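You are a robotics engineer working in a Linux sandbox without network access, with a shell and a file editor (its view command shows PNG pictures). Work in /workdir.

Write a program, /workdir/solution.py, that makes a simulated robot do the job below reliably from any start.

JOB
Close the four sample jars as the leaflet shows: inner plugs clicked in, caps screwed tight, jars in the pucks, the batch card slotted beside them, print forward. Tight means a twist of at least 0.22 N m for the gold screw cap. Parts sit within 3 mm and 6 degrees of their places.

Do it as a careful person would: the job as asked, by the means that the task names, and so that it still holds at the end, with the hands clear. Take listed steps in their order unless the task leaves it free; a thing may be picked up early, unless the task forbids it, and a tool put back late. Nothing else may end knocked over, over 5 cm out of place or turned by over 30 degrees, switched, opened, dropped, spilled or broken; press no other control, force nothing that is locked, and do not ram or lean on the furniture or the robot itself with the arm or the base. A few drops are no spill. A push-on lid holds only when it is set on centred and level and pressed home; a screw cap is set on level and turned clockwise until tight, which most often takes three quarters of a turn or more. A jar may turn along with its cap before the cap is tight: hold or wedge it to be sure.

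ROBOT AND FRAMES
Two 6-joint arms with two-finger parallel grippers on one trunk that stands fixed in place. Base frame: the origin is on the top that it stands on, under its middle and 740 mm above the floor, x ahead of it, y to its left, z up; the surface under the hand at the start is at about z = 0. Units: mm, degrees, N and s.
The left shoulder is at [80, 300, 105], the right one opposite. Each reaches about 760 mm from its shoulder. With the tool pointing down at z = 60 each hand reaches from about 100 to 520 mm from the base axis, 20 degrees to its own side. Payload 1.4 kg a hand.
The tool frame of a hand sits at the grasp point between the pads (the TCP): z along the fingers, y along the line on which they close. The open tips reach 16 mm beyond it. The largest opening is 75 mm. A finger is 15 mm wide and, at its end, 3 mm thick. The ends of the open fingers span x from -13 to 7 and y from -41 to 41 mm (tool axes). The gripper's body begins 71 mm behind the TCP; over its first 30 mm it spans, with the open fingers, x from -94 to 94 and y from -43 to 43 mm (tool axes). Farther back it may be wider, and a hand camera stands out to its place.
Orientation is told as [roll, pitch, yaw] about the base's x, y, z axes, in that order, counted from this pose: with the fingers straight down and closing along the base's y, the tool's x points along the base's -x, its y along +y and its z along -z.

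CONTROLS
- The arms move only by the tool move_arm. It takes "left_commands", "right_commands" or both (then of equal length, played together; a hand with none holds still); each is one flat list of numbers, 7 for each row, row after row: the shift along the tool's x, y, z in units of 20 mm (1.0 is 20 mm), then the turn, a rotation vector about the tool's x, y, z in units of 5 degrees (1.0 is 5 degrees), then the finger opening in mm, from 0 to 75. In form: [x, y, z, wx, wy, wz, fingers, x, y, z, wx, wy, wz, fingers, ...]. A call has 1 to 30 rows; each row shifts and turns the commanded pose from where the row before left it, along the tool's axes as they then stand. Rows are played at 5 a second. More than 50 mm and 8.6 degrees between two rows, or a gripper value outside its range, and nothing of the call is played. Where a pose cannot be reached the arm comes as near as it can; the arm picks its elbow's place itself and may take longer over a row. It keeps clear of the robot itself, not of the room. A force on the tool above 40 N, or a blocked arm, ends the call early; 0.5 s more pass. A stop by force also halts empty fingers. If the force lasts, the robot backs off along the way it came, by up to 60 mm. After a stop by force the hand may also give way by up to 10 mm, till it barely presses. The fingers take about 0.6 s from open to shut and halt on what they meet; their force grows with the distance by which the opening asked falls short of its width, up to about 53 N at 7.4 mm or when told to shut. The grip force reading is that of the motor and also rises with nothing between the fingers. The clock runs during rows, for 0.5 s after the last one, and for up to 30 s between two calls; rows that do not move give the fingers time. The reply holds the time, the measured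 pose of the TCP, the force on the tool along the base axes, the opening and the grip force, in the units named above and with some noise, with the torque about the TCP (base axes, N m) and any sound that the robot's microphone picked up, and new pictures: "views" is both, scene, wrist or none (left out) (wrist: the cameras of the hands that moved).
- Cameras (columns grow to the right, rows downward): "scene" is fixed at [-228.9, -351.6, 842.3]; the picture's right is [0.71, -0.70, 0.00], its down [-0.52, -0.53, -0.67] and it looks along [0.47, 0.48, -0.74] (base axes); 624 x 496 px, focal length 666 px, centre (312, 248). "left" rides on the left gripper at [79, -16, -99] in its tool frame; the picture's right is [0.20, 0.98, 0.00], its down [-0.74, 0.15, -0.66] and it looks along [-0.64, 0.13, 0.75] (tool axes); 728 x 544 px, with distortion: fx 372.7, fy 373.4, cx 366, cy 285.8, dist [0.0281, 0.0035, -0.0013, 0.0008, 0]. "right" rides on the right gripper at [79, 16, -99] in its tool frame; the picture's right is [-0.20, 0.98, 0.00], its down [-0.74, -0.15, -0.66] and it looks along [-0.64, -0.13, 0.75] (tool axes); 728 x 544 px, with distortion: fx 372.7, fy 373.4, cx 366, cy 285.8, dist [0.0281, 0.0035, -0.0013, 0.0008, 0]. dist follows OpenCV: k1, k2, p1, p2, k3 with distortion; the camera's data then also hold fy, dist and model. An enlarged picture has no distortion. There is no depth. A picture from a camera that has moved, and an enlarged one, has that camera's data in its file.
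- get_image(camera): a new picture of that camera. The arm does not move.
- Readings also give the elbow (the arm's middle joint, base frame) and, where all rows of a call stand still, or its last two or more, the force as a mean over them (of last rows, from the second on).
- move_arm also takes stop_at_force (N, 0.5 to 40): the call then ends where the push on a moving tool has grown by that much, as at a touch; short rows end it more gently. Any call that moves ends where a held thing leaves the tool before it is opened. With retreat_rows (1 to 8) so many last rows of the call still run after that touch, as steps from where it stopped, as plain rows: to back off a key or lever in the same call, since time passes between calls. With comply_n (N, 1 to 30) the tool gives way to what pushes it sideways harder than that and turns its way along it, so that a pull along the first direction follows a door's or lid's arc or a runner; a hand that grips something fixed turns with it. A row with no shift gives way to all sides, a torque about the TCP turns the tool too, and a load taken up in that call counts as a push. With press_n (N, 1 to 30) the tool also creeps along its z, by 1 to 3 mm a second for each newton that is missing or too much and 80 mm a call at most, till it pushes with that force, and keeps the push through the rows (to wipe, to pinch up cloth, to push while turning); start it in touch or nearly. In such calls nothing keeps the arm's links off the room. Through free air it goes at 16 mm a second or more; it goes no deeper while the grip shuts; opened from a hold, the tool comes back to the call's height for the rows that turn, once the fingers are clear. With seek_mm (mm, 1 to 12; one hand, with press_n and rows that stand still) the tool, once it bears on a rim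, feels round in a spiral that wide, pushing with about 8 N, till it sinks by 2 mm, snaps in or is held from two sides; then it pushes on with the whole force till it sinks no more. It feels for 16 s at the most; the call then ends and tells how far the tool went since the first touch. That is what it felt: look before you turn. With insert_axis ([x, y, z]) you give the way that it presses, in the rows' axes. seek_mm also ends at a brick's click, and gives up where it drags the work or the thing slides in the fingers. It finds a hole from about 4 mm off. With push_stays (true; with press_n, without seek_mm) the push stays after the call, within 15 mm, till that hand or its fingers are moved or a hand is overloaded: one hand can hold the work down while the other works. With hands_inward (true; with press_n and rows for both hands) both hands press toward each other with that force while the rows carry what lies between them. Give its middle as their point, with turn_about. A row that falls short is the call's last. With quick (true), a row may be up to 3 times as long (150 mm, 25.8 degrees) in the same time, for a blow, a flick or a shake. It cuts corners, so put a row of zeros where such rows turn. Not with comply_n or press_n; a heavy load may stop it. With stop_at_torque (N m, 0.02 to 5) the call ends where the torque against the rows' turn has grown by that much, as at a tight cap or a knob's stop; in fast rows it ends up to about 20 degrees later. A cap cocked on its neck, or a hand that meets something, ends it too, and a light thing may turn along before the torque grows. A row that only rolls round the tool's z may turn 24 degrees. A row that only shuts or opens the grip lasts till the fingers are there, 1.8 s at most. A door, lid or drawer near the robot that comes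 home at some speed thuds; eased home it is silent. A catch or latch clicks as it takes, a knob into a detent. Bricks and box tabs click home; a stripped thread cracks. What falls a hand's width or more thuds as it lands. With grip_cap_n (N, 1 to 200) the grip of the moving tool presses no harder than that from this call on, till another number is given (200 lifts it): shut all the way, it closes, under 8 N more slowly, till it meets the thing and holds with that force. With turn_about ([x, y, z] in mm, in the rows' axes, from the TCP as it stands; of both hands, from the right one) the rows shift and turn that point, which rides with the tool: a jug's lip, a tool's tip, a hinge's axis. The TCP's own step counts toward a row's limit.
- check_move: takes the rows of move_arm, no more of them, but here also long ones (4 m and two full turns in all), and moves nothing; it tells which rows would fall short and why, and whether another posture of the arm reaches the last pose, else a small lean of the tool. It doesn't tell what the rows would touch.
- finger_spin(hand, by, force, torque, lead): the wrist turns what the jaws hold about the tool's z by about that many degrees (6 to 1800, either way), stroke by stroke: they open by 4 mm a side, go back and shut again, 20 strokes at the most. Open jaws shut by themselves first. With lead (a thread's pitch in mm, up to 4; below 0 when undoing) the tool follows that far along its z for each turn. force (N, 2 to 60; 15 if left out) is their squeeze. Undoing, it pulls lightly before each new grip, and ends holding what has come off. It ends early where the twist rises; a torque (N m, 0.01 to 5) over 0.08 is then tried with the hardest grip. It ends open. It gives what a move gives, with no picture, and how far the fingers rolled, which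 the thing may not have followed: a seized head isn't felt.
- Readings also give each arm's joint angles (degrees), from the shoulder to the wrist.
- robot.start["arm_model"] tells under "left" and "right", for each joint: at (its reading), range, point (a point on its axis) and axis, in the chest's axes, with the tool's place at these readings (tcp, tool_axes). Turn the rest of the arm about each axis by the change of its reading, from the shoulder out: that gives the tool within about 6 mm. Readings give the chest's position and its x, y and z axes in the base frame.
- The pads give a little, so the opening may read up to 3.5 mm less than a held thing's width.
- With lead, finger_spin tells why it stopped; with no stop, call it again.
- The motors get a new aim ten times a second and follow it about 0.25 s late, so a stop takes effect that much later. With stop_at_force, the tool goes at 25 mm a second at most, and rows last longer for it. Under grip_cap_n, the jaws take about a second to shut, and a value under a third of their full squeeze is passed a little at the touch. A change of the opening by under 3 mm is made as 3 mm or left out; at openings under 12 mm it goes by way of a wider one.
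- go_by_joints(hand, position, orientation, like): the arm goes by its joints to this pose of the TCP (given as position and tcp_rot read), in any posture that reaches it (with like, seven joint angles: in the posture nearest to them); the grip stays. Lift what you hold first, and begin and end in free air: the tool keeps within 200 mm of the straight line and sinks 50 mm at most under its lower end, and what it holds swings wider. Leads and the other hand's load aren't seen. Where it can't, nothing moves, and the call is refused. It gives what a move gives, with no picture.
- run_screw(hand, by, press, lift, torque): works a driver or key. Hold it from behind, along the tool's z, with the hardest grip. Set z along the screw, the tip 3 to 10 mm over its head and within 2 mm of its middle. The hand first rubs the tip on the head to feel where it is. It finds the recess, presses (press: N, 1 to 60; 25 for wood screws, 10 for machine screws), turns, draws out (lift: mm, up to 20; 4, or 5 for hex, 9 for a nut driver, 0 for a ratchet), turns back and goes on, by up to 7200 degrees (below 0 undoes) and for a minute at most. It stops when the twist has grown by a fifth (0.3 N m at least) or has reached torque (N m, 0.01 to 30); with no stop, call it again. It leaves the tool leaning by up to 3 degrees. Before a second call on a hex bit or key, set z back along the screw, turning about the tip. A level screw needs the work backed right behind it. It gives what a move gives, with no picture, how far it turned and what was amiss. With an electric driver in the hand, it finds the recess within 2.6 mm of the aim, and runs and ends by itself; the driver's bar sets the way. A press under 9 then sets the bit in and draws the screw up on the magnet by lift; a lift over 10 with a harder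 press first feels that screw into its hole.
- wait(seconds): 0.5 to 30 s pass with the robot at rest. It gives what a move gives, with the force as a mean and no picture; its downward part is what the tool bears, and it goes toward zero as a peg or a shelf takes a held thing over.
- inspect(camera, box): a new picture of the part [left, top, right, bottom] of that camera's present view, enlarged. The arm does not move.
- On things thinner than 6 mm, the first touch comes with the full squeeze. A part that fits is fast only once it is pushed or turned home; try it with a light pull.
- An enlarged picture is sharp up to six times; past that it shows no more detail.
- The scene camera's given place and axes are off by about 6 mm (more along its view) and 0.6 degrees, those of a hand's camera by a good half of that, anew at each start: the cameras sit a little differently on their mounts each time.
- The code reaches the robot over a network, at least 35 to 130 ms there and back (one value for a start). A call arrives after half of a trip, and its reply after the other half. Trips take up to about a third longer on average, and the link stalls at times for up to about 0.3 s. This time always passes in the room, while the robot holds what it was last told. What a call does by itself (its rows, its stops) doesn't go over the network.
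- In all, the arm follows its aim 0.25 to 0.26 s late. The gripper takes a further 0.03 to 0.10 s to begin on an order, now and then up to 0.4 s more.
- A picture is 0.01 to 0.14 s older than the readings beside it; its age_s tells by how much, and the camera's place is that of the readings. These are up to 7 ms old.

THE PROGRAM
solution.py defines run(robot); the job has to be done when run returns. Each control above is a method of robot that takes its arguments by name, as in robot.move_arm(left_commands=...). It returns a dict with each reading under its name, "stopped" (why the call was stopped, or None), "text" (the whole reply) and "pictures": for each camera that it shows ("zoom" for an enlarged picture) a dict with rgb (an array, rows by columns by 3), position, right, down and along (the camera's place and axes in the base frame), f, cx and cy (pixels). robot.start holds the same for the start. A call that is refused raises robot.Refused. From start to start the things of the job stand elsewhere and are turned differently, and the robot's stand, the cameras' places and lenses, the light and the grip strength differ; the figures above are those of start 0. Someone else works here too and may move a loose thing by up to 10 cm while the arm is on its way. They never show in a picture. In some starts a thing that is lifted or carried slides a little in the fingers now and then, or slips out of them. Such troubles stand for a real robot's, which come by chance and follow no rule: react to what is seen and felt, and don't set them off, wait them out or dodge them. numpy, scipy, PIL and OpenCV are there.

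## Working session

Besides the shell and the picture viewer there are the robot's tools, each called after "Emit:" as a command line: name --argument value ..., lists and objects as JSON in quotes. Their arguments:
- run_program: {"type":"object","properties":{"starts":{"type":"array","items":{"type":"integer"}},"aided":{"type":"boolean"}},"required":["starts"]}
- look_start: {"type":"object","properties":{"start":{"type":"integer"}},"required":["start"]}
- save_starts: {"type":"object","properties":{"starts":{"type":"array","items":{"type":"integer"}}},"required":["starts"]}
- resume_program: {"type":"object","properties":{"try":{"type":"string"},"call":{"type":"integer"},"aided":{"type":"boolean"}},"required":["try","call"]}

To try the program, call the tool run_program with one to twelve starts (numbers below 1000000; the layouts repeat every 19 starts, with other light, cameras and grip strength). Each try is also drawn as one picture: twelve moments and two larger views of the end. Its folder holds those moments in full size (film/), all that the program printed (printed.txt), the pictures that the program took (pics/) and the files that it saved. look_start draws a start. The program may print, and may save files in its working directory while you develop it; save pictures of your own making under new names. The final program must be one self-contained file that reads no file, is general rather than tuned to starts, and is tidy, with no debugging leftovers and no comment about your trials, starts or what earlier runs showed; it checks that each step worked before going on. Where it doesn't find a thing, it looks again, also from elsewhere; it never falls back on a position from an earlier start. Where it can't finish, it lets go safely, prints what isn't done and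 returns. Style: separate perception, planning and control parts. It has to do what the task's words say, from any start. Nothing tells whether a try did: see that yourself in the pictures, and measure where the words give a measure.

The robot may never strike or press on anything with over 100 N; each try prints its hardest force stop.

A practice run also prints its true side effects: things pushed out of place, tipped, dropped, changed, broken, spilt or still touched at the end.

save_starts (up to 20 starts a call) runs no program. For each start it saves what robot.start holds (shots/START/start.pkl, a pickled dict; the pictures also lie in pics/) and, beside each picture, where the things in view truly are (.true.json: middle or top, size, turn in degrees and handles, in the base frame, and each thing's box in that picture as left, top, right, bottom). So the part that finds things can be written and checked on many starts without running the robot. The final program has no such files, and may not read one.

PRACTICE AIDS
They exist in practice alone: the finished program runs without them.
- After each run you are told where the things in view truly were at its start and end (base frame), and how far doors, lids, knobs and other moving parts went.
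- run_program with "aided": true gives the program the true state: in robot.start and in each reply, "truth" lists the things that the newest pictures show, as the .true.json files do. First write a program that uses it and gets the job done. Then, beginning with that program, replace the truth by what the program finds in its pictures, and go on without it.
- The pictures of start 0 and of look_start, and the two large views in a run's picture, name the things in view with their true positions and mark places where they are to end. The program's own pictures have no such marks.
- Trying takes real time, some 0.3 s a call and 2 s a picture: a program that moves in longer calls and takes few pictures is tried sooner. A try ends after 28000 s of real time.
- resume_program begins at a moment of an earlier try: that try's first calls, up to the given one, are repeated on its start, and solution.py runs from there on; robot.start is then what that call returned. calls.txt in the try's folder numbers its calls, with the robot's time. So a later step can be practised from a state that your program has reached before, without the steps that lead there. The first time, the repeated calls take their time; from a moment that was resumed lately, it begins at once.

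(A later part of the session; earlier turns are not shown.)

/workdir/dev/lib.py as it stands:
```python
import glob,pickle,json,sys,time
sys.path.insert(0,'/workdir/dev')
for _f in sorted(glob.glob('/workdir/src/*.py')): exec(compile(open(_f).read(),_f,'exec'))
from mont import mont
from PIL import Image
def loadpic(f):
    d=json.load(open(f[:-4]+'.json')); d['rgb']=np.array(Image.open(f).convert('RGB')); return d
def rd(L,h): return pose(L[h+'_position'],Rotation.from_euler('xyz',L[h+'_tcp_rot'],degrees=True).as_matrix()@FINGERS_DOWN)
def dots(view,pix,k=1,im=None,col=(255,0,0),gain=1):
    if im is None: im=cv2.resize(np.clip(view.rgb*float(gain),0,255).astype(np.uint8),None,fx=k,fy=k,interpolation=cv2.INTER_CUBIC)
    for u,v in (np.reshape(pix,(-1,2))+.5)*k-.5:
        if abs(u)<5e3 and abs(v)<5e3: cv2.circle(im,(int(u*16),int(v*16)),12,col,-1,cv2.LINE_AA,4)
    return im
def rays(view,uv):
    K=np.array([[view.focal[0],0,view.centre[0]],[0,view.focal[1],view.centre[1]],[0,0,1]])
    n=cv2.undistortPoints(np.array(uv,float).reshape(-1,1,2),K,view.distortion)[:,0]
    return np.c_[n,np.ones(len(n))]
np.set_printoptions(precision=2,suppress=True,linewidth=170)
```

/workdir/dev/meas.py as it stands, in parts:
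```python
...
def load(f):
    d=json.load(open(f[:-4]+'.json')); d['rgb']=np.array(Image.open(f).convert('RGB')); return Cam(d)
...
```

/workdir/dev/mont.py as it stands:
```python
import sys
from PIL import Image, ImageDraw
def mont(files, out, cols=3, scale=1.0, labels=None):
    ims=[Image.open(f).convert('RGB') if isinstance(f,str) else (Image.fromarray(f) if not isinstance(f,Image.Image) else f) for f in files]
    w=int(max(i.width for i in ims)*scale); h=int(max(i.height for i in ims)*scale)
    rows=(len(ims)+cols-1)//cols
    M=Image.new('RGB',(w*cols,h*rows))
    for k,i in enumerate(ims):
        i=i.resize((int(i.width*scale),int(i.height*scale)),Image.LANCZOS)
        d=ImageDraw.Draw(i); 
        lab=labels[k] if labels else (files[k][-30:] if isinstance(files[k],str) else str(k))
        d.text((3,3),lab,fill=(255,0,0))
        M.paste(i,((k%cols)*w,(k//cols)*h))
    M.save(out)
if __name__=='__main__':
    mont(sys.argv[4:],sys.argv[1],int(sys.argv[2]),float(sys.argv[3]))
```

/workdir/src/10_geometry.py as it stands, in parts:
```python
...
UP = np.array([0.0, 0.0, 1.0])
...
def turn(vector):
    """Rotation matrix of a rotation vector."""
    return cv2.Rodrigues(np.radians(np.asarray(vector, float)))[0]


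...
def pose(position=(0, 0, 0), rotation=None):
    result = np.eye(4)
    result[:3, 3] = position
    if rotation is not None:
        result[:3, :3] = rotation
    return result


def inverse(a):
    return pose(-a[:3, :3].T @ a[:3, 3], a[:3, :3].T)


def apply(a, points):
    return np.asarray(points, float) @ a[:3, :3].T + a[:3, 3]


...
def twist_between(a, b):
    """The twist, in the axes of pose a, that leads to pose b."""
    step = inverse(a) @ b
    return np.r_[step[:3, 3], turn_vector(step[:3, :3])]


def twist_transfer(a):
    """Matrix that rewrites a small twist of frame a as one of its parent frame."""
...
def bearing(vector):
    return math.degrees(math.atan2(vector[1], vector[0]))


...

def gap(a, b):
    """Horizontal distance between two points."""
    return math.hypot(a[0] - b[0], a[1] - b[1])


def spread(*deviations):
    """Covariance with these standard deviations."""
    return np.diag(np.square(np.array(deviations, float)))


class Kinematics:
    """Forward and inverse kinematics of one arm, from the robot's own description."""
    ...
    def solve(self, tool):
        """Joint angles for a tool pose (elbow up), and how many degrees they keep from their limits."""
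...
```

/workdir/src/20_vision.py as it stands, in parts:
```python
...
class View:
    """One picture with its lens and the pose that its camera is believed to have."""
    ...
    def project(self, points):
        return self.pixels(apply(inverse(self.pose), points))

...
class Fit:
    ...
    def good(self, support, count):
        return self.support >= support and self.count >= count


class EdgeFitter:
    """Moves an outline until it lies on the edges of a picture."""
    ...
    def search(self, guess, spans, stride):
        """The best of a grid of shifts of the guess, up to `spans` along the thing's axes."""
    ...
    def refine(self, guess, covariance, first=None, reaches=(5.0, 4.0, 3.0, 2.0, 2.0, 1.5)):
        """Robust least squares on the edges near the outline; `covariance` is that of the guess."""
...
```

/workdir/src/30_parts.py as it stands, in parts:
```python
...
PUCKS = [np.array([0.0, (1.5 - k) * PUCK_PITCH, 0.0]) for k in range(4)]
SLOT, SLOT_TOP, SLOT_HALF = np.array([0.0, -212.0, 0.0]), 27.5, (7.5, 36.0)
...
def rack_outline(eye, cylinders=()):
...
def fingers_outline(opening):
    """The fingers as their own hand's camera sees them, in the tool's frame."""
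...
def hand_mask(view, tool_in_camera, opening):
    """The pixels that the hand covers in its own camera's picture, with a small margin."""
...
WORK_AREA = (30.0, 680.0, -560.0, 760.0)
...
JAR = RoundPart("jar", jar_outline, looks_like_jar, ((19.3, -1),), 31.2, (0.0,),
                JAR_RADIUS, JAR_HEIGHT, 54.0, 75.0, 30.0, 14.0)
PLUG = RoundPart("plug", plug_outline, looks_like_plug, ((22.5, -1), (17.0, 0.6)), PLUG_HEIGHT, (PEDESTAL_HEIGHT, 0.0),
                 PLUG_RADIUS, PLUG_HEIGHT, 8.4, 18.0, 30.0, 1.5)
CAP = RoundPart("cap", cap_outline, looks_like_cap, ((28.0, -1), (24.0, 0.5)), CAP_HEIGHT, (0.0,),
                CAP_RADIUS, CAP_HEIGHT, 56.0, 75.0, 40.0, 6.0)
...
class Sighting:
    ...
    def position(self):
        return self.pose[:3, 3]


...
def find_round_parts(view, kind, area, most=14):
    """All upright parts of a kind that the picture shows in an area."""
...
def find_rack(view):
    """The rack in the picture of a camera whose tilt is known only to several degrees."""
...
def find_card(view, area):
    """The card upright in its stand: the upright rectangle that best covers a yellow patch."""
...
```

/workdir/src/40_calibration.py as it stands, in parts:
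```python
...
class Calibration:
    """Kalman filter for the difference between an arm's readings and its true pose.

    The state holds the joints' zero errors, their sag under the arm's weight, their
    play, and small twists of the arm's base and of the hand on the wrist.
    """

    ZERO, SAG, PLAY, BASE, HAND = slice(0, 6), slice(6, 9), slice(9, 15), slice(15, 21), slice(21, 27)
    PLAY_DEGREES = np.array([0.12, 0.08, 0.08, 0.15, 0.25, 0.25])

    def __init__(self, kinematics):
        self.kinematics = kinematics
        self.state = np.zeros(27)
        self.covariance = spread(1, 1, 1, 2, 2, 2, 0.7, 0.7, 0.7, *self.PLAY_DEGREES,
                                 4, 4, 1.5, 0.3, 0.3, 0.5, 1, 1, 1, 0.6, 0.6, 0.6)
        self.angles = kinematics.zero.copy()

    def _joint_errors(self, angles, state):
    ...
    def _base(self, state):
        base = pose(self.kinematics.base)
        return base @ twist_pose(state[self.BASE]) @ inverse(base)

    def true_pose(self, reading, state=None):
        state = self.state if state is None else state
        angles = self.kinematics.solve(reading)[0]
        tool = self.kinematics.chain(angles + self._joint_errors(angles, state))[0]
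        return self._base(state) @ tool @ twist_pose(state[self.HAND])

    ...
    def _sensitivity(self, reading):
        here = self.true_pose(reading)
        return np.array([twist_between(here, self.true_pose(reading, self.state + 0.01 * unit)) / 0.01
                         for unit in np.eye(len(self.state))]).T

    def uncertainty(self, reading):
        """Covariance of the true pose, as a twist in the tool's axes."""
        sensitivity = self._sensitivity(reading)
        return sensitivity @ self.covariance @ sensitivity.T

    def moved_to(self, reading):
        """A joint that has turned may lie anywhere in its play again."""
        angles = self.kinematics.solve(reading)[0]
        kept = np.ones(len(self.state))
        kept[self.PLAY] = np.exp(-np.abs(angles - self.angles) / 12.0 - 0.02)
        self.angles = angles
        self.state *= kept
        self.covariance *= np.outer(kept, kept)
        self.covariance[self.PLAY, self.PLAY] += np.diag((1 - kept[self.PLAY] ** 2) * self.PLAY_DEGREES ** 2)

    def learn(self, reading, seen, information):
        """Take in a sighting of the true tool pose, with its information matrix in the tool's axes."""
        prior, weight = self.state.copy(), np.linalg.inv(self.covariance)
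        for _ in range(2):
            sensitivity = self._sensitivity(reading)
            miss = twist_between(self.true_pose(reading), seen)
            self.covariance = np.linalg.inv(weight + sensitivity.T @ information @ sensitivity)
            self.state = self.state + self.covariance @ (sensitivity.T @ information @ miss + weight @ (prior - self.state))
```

```bash
cd /workdir && python3 - <<'E'
p='src/40_calibration.py'; s=open(p).read()
s=s.replace('''    PLAY_DEGREES = np.array([0.12, 0.08, 0.08, 0.15, 0.25, 0.25])
''','''    PLAY_DEGREES = np.array([0.12, 0.08, 0.08, 0.15, 0.15, 0.15])
''')
s=s.replace('''        self.covariance = spread(1, 1, 1, 2, 2, 2, 0.7, 0.7, 0.7, *self.PLAY_DEGREES,
                                 4, 4, 1.5, 0.3, 0.3, 0.5, 1, 1, 1, 0.6, 0.6, 0.6)
''','''        self.state[self.SAG] = 0.35, 0.35, 0.15
        self.covariance = spread(0.5, 0.5, 0.6, 3, 2, 2.5, 0.3, 0.3, 0.3, *self.PLAY_DEGREES,
                                 25, 25, 1, 0.3, 0.3, 2.5, 0.6, 0.6, 0.6, 0.4, 0.4, 0.4)
''')
old=s[s.index("    def uncertainty(self"):s.index("    def moved_to")]
s=s.replace(old,'''    def uncertainty(self, reading, place):
        """Covariance of where the hand's camera will see a place, as a twist in that place's axes."""
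        sensitivity = twist_transfer(inverse(place) @ self.true_pose(reading)) @ self._sensitivity(reading)
        return sensitivity @ self.covariance @ sensitivity.T

''')
old=s[s.index("    def learn(self"):]
s=s.replace(old,'''    def learn(self, reading, place, in_tool, information, least_error):
        """Take in that a known place was seen at a pose in the tool's frame.

        `information` is that of the fit and `least_error` the covariance of what a fit
        cannot tell, both in the place's axes.
        """
        information = information - information @ np.linalg.solve(information + np.linalg.inv(least_error), information)
        transfer = twist_transfer(inverse(in_tool))
        information = transfer.T @ information @ transfer
        prior, weight = self.state.copy(), np.linalg.inv(self.covariance)
        for _ in range(3):
            sensitivity = self._sensitivity(reading)
            miss = twist_between(self.true_pose(reading), place @ inverse(in_tool))
            self.covariance = np.linalg.inv(weight + sensitivity.T @ information @ sensitivity)
            self.state = self.state + self.covariance @ (sensitivity.T @ information @ miss + weight @ (prior - self.state))

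    def take_out_base_shift(self):
        """Put the arm's base back where the robot says it is; returns the move that takes the world along."""
        before = self._base(self.state)
        self.state[self.BASE] *= [0, 0, 1, 1, 1, 0]
        return levelled(self._base(self.state) @ inverse(before), 0.0)
''')
open(p,'w').write(s)
p='src/10_geometry.py'; s=open(p).read()
s=s.replace('''def gap(a, b):''','''def levelled(a, height):
    """Pose a set upright, with its origin at a height."""
    return pose([a[0, 3], a[1, 3], height], turn([0, 0, bearing(a[:3, 0])]))


def gap(a, b):''')
open(p,'w').write(s)
E
cat > dev/t_cal3.py <<'E'
exec(open('dev/lib.py').read())
def track(view,C,reading,M,rack,cyl=()):
    centre=pose(min(PUCKS+[SLOT],key=lambda p:np.linalg.norm(view.project(apply(rack,p+41*UP))-[364,150]))+41*UP)
    sig=np.sqrt(np.diag(C.uncertainty(reading,rack@centre)))
    F=EdgeFitter(view,lambda e:rack_outline(e,cyl)); g=inverse(view.pose)@rack
    spans=np.clip(3*sig[:3]+1,2,24)
    f=F.refine(g,4*C.uncertainty(reading,rack)+spread(.5,.5,.5,.2,.2,.2),F.search(g,spans,max(spans)/8))
    return f,sig,twist_between(g@centre,f.in_camera@centre),centre
if __name__=='__main__':
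  D=pickle.load(open('dev/cal.pkl','rb'))
  for d in sys.argv[1:]:
    st,log=pickle.load(open(d+'/log.pkl','rb')); M=D[d][1]; rack=None; C={h:Calibration(Kinematics(st,h)) for h in M}; first=set()
    for h,lk,L,pic,tr in log:
        R=rd(L,h); C[h].moved_to(R)
        if h=='right' and h not in first and 'x' not in first: rack=C['left'].take_out_base_shift()@rack; first.add('x'); print('rack',rack[:2,3],bearing(rack[:3,0]))
        v=View(pic); v.pose=C[h].true_pose(R)@inverse(M[h]); v.hidden=hand_mask(v,M[h],L[h+'_width']); t=time.time()
        if h not in first:
            f=find_rack(v); first.add(h); centre=np.eye(4)
            if rack is None: rack=levelled(v.pose@f.in_camera,0)
        else:
            f,sig,err,centre=track(v,C[h],R,M[h],rack); print(h[0],f'{str(lk):22s}',sig.round(1),err.round(1),round(f.support,2),f.count)
        if f.good(.6,120):
            A=twist_transfer(centre); C[h].learn(R,rack@centre,inverse(M[h])@f.in_camera@centre,A.T@f.information@A,spread(.15,.15,.25,.1,.1,.05))
E
python3 dev/t_cal3.py runs/007_start2 runs/007_start7
```

```text
l (0, 200, 0)            [1.5 2.6 1.8 0.2 0.3 0.1] [ 1.1  2.2 -1.5 -0.2 -0.1  0. ] 0.87 661
l (-45, 130, 0)          [1.2 1.4 1.2 0.4 0.4 0.2] [-0.8  1.2 -1.   0.1  0.1  0.2] 0.86 394
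l (45, 130, 0)           [1.2 1.4 0.5 0.3 0.4 0.2] [ 0.2 -0.2  0.2 -0.3 -0.1 -0.2] 0.9 278
l (0, 100, 0)            [0.7 0.9 0.6 0.2 0.2 0.2] [ 0.7  0.5 -0.4 -0.1 -0.1  0.1] 0.89 502
l (15, 160, 40)          [1.4 1.4 1.4 0.3 0.3 0.2] [-0.8  0.2  1.   0.1  0.1  0. ] 0.9 500
l (0, 200, 0)            [1.6 1.4 1.2 0.2 0.2 0.2] [ 1.1 -3.2  1.  -0.5 -0.1 -0.1] 0.91 652
l (-45, 130, 0)          [1.  1.  0.8 0.2 0.2 0.2] [ 0.1 -0.7  1.7 -0.1  0.2  0.1] 0.84 435
l (45, 130, 0)           [1.1 1.2 0.6 0.2 0.2 0.2] [-0.6  0.2  0.3  0.1  0.2 -0. ] 0.91 708
l (0, 100, 0)            [0.9 0.9 0.6 0.2 0.2 0.2] [ 1.7 -0.8  0.3 -0.2 -0.   0.1] 0.89 531
l (15, 160, 40)          [1.2 1.3 1.2 0.2 0.2 0.2] [ 0.1  0.5  0.7 -0.1  0.   0.1] 0.93 723
l (0, 200, 0)            [1.3 1.2 1.1 0.2 0.2 0.2] [ 0.4 -1.4  0.5 -0.3  0.  -0. ] 0.9 458
l (-45, 130, 0)          [1.1 1.  0.9 0.2 0.2 0.2] [ 1.2 -1.4  1.9 -0.   0.1  0.1] 0.89 326
l (45, 130, 0)           [1.2 1.  0.6 0.2 0.2 0.2] [-1.4  0.6 -0.8  0.2  0.3  0. ] 0.86 612
l (0, 100, 0)            [1.1 1.  0.6 0.2 0.2 0.2] [ 0.9 -0.  -1.3 -0.   0.1  0.1] 0.85 385
l (15, 160, 40)          [1.1 1.2 1.1 0.2 0.2 0.2] [-0.5 -0.3  0.6 -0.2 -0.1  0. ] 0.94 541
l (80, 200, 170, 0, 8)   [1.4 1.9 1.7 0.3 0.2 0.2] [ 1.3 -0.6  2.2 -0.4  0.   0. ] 0.96 284
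l (45, 190, 150, 0, 1)   [0.8 1.  0.6 0.1 0.1 0.2] [-2.1  1.9 -2.2  0.1  0.4  0. ] 0.92 139
l (0, 190, 150, 70, 1)   [1.  1.  0.7 0.2 0.2 0.2] [-1.2  1.6 -1.1  0.2  0.   0.1] 0.92 159
l (-30, 190, 150, 70, 1) [0.7 1.  0.5 0.2 0.1 0.2] [ 1.   1.5  0.8 -0.1 -0.2  0.2] 0.84 68
rack [395.01  34.43] -0.17357914986157025
r (-45, 130, 0)          [1.6 1.8 1.4 0.4 0.6 0.3] [ 0.4 -0.2  0.8 -0.1 -0.4 -0. ] 0.92 582
r (45, 130, 0)           [1.5 1.5 0.8 0.4 0.4 0.2] [-0.8  0.2 -0.4  0.1  0.3  0.1] 0.88 516
r (0, 100, 0)            [0.9 1.1 0.8 0.2 0.2 0.2] [-0.4  0.8  0.6  0.   0.   0.2] 0.92 662
r (15, 160, 40)          [1.7 1.3 2.  0.3 0.4 0.2] [ 0.  -0.2 -0.7 -0.1  0.  -0.1] 0.87 621
r (0, 200, 0)            [1.8 1.3 1.  0.2 0.2 0.2] [-0.3 -2.  -0.4 -0.1  0.1 -0.2] 0.9 675
r (-45, 130, 0)          [0.8 1.1 0.8 0.2 0.2 0.2] [-0.4  0.1  0.2  0.1  0.4  0.2] 0.88 190
r (45, 130, 0)           [0.7 1.2 0.4 0.2 0.2 0.2] [-0.1 -0.5  0.1 -0.2  0.1  0. ] 0.88 312
r (0, 100, 0)            [0.7 0.9 0.6 0.2 0.2 0.2] [-0.1  0.7 -0.1  0.1  0.1  0.1] 0.88 472
r (15, 160, 40)          [1.4 1.2 1.4 0.2 0.3 0.2] [-0.7 -0.4 -0.1 -0.3 -0.1 -0.1] 0.81 665
r (80, 200, 170, 0, 8)   [1.7 2.5 2.4 0.3 0.2 0.2] [-1.8  2.9 -0.   0.3  0.4  0.1] 0.87 329
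r (45, 190, 150, 0, 1)   [0.9 1.1 0.8 0.1 0.1 0.2] [-0.2 -1.2 -1.2 -0.2  0.2 -0.1] 0.92 233
r (0, 190, 150, 70, 1)   [1.  1.1 0.8 0.2 0.2 0.2] [-0.1 -1.4 -0.5 -0.2 -0.1  0. ] 0.9 132
r (-30, 190, 150, 70, 1) [0.8 1.1 0.6 0.2 0.1 0.2] [ 0.2 -0.8 -0.4 -0.1  0.  -0. ] 1.0 23
l (0, 200, 0)            [5.4 3.1 1.8 0.3 0.3 0.2] [-1.4  1.7 -0.9 -0.   0.  -0. ] 0.84 272
l (-45, 130, 0)          [1.3 1.3 1.  0.4 0.4 0.2] [-1.2 -1.1  0.4  0.1  0.3  0.2] 0.91 673
l (45, 130, 0)           [1.2 1.4 0.5 0.4 0.3 0.2] [-0.1  0.8  0.1  0.3  0.2 -0.2] 0.86 205
l (0, 100, 0)            [0.7 0.8 0.6 0.2 0.2 0.2] [ 0.4  0.5  0.3 -0.  -0.1  0.1] 0.91 339
l (15, 160, 40)          [1.6 1.3 1.6 0.2 0.3 0.2] [ 0.3  0.1  0.2 -0.   0.2 -0.1] 0.94 292
l (0, 200, 0)            [1.6 1.4 0.9 0.2 0.2 0.2] [-0.4 -1.1  0.  -0.1  0.  -0.2] 0.86 711
l (-45, 130, 0)          [0.6 0.9 0.7 0.2 0.2 0.2] [-0.   0.6 -0.   0.1  0.   0.1] 0.89 460
l (45, 130, 0)           [0.5 1.1 0.3 0.2 0.2 0.2] [0.3 0.3 0.4 0.1 0.1 0.1] 0.9 519
l (0, 100, 0)            [0.6 0.7 0.6 0.2 0.2 0.2] [ 0.2  0.5  0.1 -0.1  0.1  0.1] 0.86 699
l (15, 160, 40)          [1.2 1.3 1.3 0.2 0.2 0.2] [ 0.2  0.1  0.4 -0.1  0.  -0. ] 0.94 736
l (0, 200, 0)            [1.4 1.2 0.9 0.2 0.2 0.2] [-0.2  0.2  0.2 -0.2  0.   0. ] 0.89 608
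l (-45, 130, 0)          [0.8 0.9 0.7 0.2 0.2 0.2] [ 0.1 -0.3  0.4 -0.1  0.   0.1] 0.89 313
l (45, 130, 0)           [0.6 1.  0.4 0.2 0.1 0.2] [-0.1 -0.6  0.   0.1  0.  -0.1] 0.91 714
l (0, 100, 0)            [0.6 0.8 0.6 0.2 0.1 0.2] [ 0.2  0.6  0.3 -0.1  0.1  0.1] 0.89 493
l (15, 160, 40)          [1.1 1.3 1.2 0.2 0.2 0.2] [ 0.1 -0.2  0.4 -0.  -0.1 -0. ] 0.93 682
l (80, 200, 170, 0, 8)   [1.2 1.9 1.4 0.3 0.2 0.2] [-1.4 -3.8  1.8 -0.4 -0.1 -0.4] 0.97 29
l (45, 190, 150, 0, 1)   [1.2 1.5 1.2 0.2 0.2 0.2] [ 0.7  1.  -0.3 -0.   0.1  0.1] 0.93 291
l (0, 190, 150, 70, 1)   [0.8 1.1 0.7 0.1 0.2 0.2] [-0.3  0.6 -1.   0.2  0.1 -0. ] 0.94 480
l (-30, 190, 150, 70, 1) [0.5 1.  0.5 0.1 0.1 0.2] [-0.2  0.3 -0.7  0.1  0.1  0. ] 0.89 375
rack [428.63 288.63] -0.0646883909971514
r (-45, 130, 0)          [2.7 1.9 3.5 0.9 0.7 0.4] [-2.8  0.4  4.8  0.7 -0.9  0.3] 0.78 636
r (45, 130, 0)           [2.  1.6 2.  0.4 0.5 0.2] [ 1.3 -0.3  2.   0.4  0.1  0. ] 0.78 597
r (0, 100, 0)            [1.5 1.1 1.  0.2 0.2 0.2] [-1.1  0.8 -0.3 -0.1  0.1  0.1] 0.86 568
r (15, 160, 40)          [1.3 1.1 1.  0.2 0.2 0.2] [ 1.2 -0.9 -0.6 -0.   0.2 -0.1] 0.84 639
r (0, 200, 0)            [1.5 1.3 1.2 0.2 0.2 0.2] [ 0.  -0.1  0.7  0.1  0.2 -0.1] 0.83 520
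r (-45, 130, 0)          [1.2 1.2 0.9 0.2 0.2 0.2] [-0.5  0.3  0.2  0.   0.1  0. ] 0.93 483
r (45, 130, 0)           [1.4 1.1 0.8 0.2 0.2 0.2] [-0.2 -0.6 -0.5  0.  -0.  -0. ] 0.74 602
r (0, 100, 0)            [1.1 1.1 0.5 0.2 0.2 0.2] [-1.4  0.7 -0.1 -0.1  0.1  0. ] 0.86 368
r (15, 160, 40)          [1.4 1.2 1.7 0.2 0.2 0.2] [ 0.8 -1.7 -0.1 -0.   0.  -0.1] 0.8 495
r (80, 200, 170, 0, 8)   [1.7 2.3 2.4 0.3 0.2 0.2] [-4.8  1.6 -2.  -0.1  0.4  0.1] 1.0 33
r (45, 190, 150, 0, 1)   [1.9 1.7 2.2 0.3 0.3 0.2] [0. 0. 0. 0. 0. 0.] 0.0 0
r (0, 190, 150, 70, 1)   [2.4 1.4 2.1 0.2 0.3 0.2] [0. 0. 0. 0. 0. 0.] 0.0 0
r (-30, 190, 150, 70, 1) [2.7 1.6 2.2 0.3 0.3 0.2] [0. 0. 0. 0. 0. 0.] 0.0 0
```

```bash
cd /workdir
cat >> src/40_calibration.py <<'E'


class HandView(View):
    """A picture of a hand's camera, placed in the world by that arm's calibration."""

    def __init__(self, picture, calibration, reading, tool_in_camera, width):
        super().__init__(picture)
        self.calibration, self.reading, self.tool_in_camera = calibration, reading, tool_in_camera
        self.hidden = hand_mask(self, tool_in_camera, width)
        self._place_camera()

    def _place_camera(self):
        self.tool = self.calibration.true_pose(self.reading)
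        self.pose = self.tool @ inverse(self.tool_in_camera)

    def in_tool(self, fit):
        return inverse(self.tool_in_camera) @ fit.in_camera

    def measure(self, outline_for, place, slack, focus=(0, 0, 0)):
        """Fit a thing that stands about `slack` (deviations of a twist) from a place."""
        deviations = np.sqrt(np.diag(self.calibration.uncertainty(self.reading, place @ pose(focus))))
        spans = np.clip(3 * np.hypot(deviations[:3], slack[:3]), 2.0, 24.0)
        covariance = 4 * self.calibration.uncertainty(self.reading, place) + spread(*slack)
        fitter, guess = EdgeFitter(self, outline_for), inverse(self.pose) @ place
        return fitter.refine(guess, covariance, fitter.search(guess, spans, spans.max() / 8))

    def measure_held(self, outline_for, in_tool, slack):
        """Fit a thing that the fingers hold about `slack` from a pose in the tool's frame."""
        spans = 2.5 * np.array(slack[:3])
        fitter, guess = EdgeFitter(self, outline_for), self.tool_in_camera @ in_tool
        return fitter.refine(guess, spread(*slack), fitter.search(guess, spans, spans.max() / 8))

    def trust(self, fit, place, least_error, focus=(0, 0, 0)):
        """Correct the arm's calibration, given that the fitted thing truly stands at a place."""
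        focus = pose(focus)
        transfer = twist_transfer(focus)
        self.calibration.learn(self.reading, place @ focus, self.in_tool(fit) @ focus,
                               transfer.T @ fit.information @ transfer, spread(*least_error))
        self._place_camera()
E
cat > dev/t_map.py <<'E'
exec(open('dev/lib.py').read())
import os
NAMES={'jar':'sample jar','plug':'white inner plug','cap':'gold screw cap'}
def views(d):
    if os.path.exists(d+'/views.pkl'): rack,states,M=pickle.load(open(d+'/views.pkl','rb'))
    st,log=pickle.load(open(d+'/log.pkl','rb')); C={h:Calibration(Kinematics(st,h)) for h in('left','right')}
    if not os.path.exists(d+'/views.pkl'):
        M={}; rack=None; states={}
        for h in C:
            v=View(st['pictures'][h]); T=inverse(v.told_pose)@rd(st,h); o=fingers_outline(st[h+'_width']); F=EdgeFitter(v,lambda e:o)
            M[h]=F.refine(T,spread(4,4,4,.3,.3,.3),first=F.search(T,(9,9,9),1.0)).in_camera; ok=False
            for hh,lk,L,pic,tr in log:
                if hh!=h: continue
                C[h].moved_to(rd(L,h)); v=HandView(pic,C[h],rd(L,h),M[h],L[h+'_width'])
                f=v.measure(rack_outline,rack,(.5,.5,.5,.2,.2,.2)) if ok else find_rack(v)
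                if f is None or not f.good(.65,120): continue
                if rack is None: rack=levelled(v.pose@f.in_camera,0)
                ok=True; v.trust(f,rack,(.15,.15,.25,.1,.1,.05))
            if h=='left': rack=C[h].take_out_base_shift()@rack
            C[h].state[Calibration.PLAY]=0; states[h]=(C[h].state,C[h].covariance,ok)
        pickle.dump((rack,states,M),open(d+'/views.pkl','wb'))
    for h in C: C[h].state,C[h].covariance,_=states[h]
    T={}
    for l in log:
        for t in l[4]: T[t['name'],tuple(t['centre'])]=t
    return rack,[(h,lk,HandView(pic,C[h],rd(L,h),M[h],L[h+'_width'])) for h,lk,L,pic,tr in log if states[h][2]],list(T.values())
if __name__=='__main__':
  for d in sys.argv[1:]:
    rack,V,T=views(d); print(d,rack[:2,3]); t0=time.time()
    for k in (JAR,PLUG,CAP):
        tr=[t for t in T if t['name']==NAMES[k.name]]; hits=[[] for t in tr]; false=[]
        for i,(h,lk,v) in enumerate(V):
            for f in find_round_parts(v,k,WORK_AREA):
                dd=[gap(f.position,t['centre']) for t in tr]; j=np.argmin(dd)
                if dd[j]<20: hits[j].append(f'{i}:{dd[j]:.0f}/{f.support*100:.0f}'+('' if abs(f.position[2]-tr[j]['foot_top_z'][0])<8 else 'Z'))
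                else: false.append(f'{i}:{f.position[0]:.0f},{f.position[1]:.0f}/{f.support*100:.0f}')
        print(' ',k.name,' | '.join(' '.join(x) for x in hits),' FALSE',' '.join(false))
    t=[t for t in T if t['name']=='batch card'][0]
    print('  card',[f'{i}:{gap(c.position,t["centre"]):.0f} {(bearing(c.pose[:3,0])-t["yaw"])%180-90:.0f} {c.support:.2f}' for i,(h,lk,v) in enumerate(V) for c in [find_card(v,WORK_AREA)] if c],f'{time.time()-t0:.0f}s')
E
(python3 dev/t_map.py runs/006_start0 runs/006_start1 runs/006_start15 > /tmp/a.txt &  python3 dev/t_map.py runs/006_start2 runs/006_start6 runs/006_start8 >/tmp/b.txt; wait); cat /tmp/a.txt /tmp/b.txt
```

```text
runs/006_start0 [418.17 132.95]
  jar 1:5/90 2:7/93 3:5/91 5:6/93 9:6/94 10:5/95 | 1:6/91 2:8/95 3:5/91 4:6/92 9:7/94 | 1:4/79 2:6/88 3:4/92 9:5/89 10:5/92 11:6/94 | 1:5/87 2:8/88 5:6/98 9:7/93 10:6/96 11:7/96  FALSE 
  plug 4:5/95 5:6/100 6:5/100 9:0/93 | 3:4/91 4:5/100 5:5/100 9:1/100 10:3/94 | 0:6/100 4:5/99 5:5/98 6:5/98 7:6/97 | 0:7/100 3:5/92 4:6/100 5:6/100 9:3/100 10:3/80  FALSE 9:323,337/100 9:262,416/73 9:253,345/66 10:334,344/65 10:263,353/64
  cap 1:5/84 2:7/79 3:5/72 10:5/80 11:5/79 12:6/90 | 1:6/75 2:9/76 3:5/76 10:6/93 11:7/86 13:7/82 | 1:7/77 8:8/95 9:8/90 10:9/89 11:10/93 12:10/69 | 1:7/86 8:9/96 11:10/78 12:10/94 13:10/73 15:8/100  FALSE 
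  card ['0:11 -1 1.00', '1:8 -2 1.00', '8:9 -2 1.00', '11:11 -1 1.00', '15:7 -3 0.99'] 17s
runs/006_start1 [423.95 339.02]
  jar 4:4/73 | 0:4/92 3:3/93 | 3:4/93 | 0:3/93 1:4/94  FALSE 
  plug 6:5/97 | 5:3/98 6:4/97 | 6:5/98 7:5/86 | 5:3/93 6:4/97 7:5/91  FALSE 
  cap 3:4/100 4:4/88 5:4/92 | 1:4/100 2:3/88 3:3/85 | 1:4/100 2:5/85 3:4/88 5:4/65 | 0:4/87 1:4/86 2:4/75 3:3/77 4:2/61  FALSE 
  card ['0:3 -0 1.00', '1:20 -58 0.65', '2:3 -3 1.00'] 8s
runs/006_start15 [408.42  37.43]
  jar 1:13/88 2:13/93 3:12/89 5:12/96 9:12/92 10:12/96 | 0:13/91 1:13/87 2:13/93 3:12/88 8:13/95 9:13/93 10:12/97 11:12/96 | 2:13/88 9:13/93 10:12/92 11:11/96 | 1:13/81 8:12/91 9:13/91 10:13/93 11:12/93 12:14/94  FALSE 
  plug 3:11/99 4:12/99 5:11/99 9:11/100 | 3:12/99 4:12/100 9:11/98 10:10/99 | 0:10/98 3:11/98 4:12/100 5:11/100 6:10/99 | 0:11/97 3:12/97 4:12/100 5:12/100 10:10/98  FALSE 9:252,345/75 9:252,273/69 10:259,281/67 10:331,280/64
  cap 1:13/85 2:13/77 3:12/70 10:12/91 11:12/78 13:13/65 | 12:15/98 13:14/93 14:13/93 | 2:13/80 10:12/89 11:13/98 12:14/71 | 1:12/85 8:12/93 11:14/79 12:14/97 13:15/87 14:12/93 15:12/93  FALSE 
  card ['8:11 2 1.00', '12:18 -1 1.00', '13:73 85 0.52', '14:12 1 1.00', '15:13 4 0.99'] 16s
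runs/006_start2 [394.55  33.03]
  jar  |  |  |   FALSE 0:285,43/92 1:285,43/90 1:141,-18/88 1:250,-48/88 1:190,100/81 2:286,42/93 2:190,99/93 2:142,-19/88 3:285,46/94 3:141,-16/93 4:284,45/96 5:250,-45/97 5:190,101/95 8:286,43/96 9:190,100/96 9:250,-48/93 9:286,44/93 10:191,101/98 10:250,-47/94 10:142,-17/93 11:287,43/96 11:251,-48/94 11:142,-18/94 12:250,-48/100
  plug  |  |  |   FALSE 1:240,193/96 2:173,193/100 2:239,192/97 3:239,261/100 3:239,195/100 3:172,261/98 3:172,195/97 4:171,261/100 4:238,195/100 4:238,261/100 4:171,194/100 5:173,194/100 5:239,260/100 5:172,261/99 9:173,196/100 9:174,263/99 9:240,196/98 9:240,263/96 9:251,293/66 9:179,293/63 10:174,198/99 10:241,197/95 10:175,265/91 10:241,265/90 10:259,301/66 10:186,229/65 10:187,302/63 10:258,229/60 11:175,196/95 11:181,230/69
  cap  |  |  |   FALSE 1:136,-330/79 1:186,-215/77 1:104,-148/76 2:289,-207/82 2:105,-150/76 2:188,-218/73 8:287,-202/100 10:106,-145/92 11:105,-146/95 11:188,-213/92 11:288,-203/86 12:136,-328/100 12:105,-145/96 12:287,-203/69 13:187,-212/82 13:137,-326/76
  card ['8:31 3 0.96', '11:33 3 1.00', '12:29 0 1.00', '15:29 2 0.98'] 17s
runs/006_start6 [421.67 343.74]
  jar 5:1/71 | 0:3/93 3:3/97 6:4/92 |  | 3:4/92  FALSE 
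  plug 6:4/100 7:3/99 | 5:2/89 6:3/100 7:3/98 | 6:5/100 7:4/99 | 5:3/94 6:3/99 7:3/97  FALSE 
  cap 4:2/87 | 1:4/100 2:5/87 3:5/96 | 2:4/90 3:4/93 5:4/66 | 0:5/78 1:5/87 2:5/78 3:5/82 4:5/61  FALSE 
  card ['0:7 1 1.00', '1:5 1 1.00', '2:6 2 1.00', '3:50 38 0.87'] 9s
runs/006_start8 [360.3   93.75]
  jar 4:11/87 9:9/94 10:10/94 | 1:10/89 2:11/91 5:11/97 9:9/95 10:10/99 | 2:10/83 3:9/84 10:9/95 11:9/96 | 1:10/87 2:10/87 9:8/85 10:9/93 11:9/96 13:9/97  FALSE 
  plug 4:13/100 5:12/100 9:11/96 | 4:12/99 5:11/99 9:10/100 10:11/99 | 3:12/84 4:12/100 5:11/100 | 3:12/100 4:13/99 9:10/96 10:12/100  FALSE 9:248,303/96 9:180,317/81 9:196,387/70 10:256,310/71 10:186,326/71
  cap 1:9/71 2:9/72 10:8/100 12:10/92 | 1:9/76 2:9/74 13:9/91 | 1:9/77 2:9/75 10:8/98 11:9/93 12:9/80 13:8/72 | 1:9/85 2:8/84 11:8/97 12:9/79 13:9/83  FALSE 6:637,604/65
  card ['8:9 3 0.82', '11:11 3 0.97', '12:11 0 1.00', '13:9 -1 0.99', '15:7 1 0.99'] 15s
```

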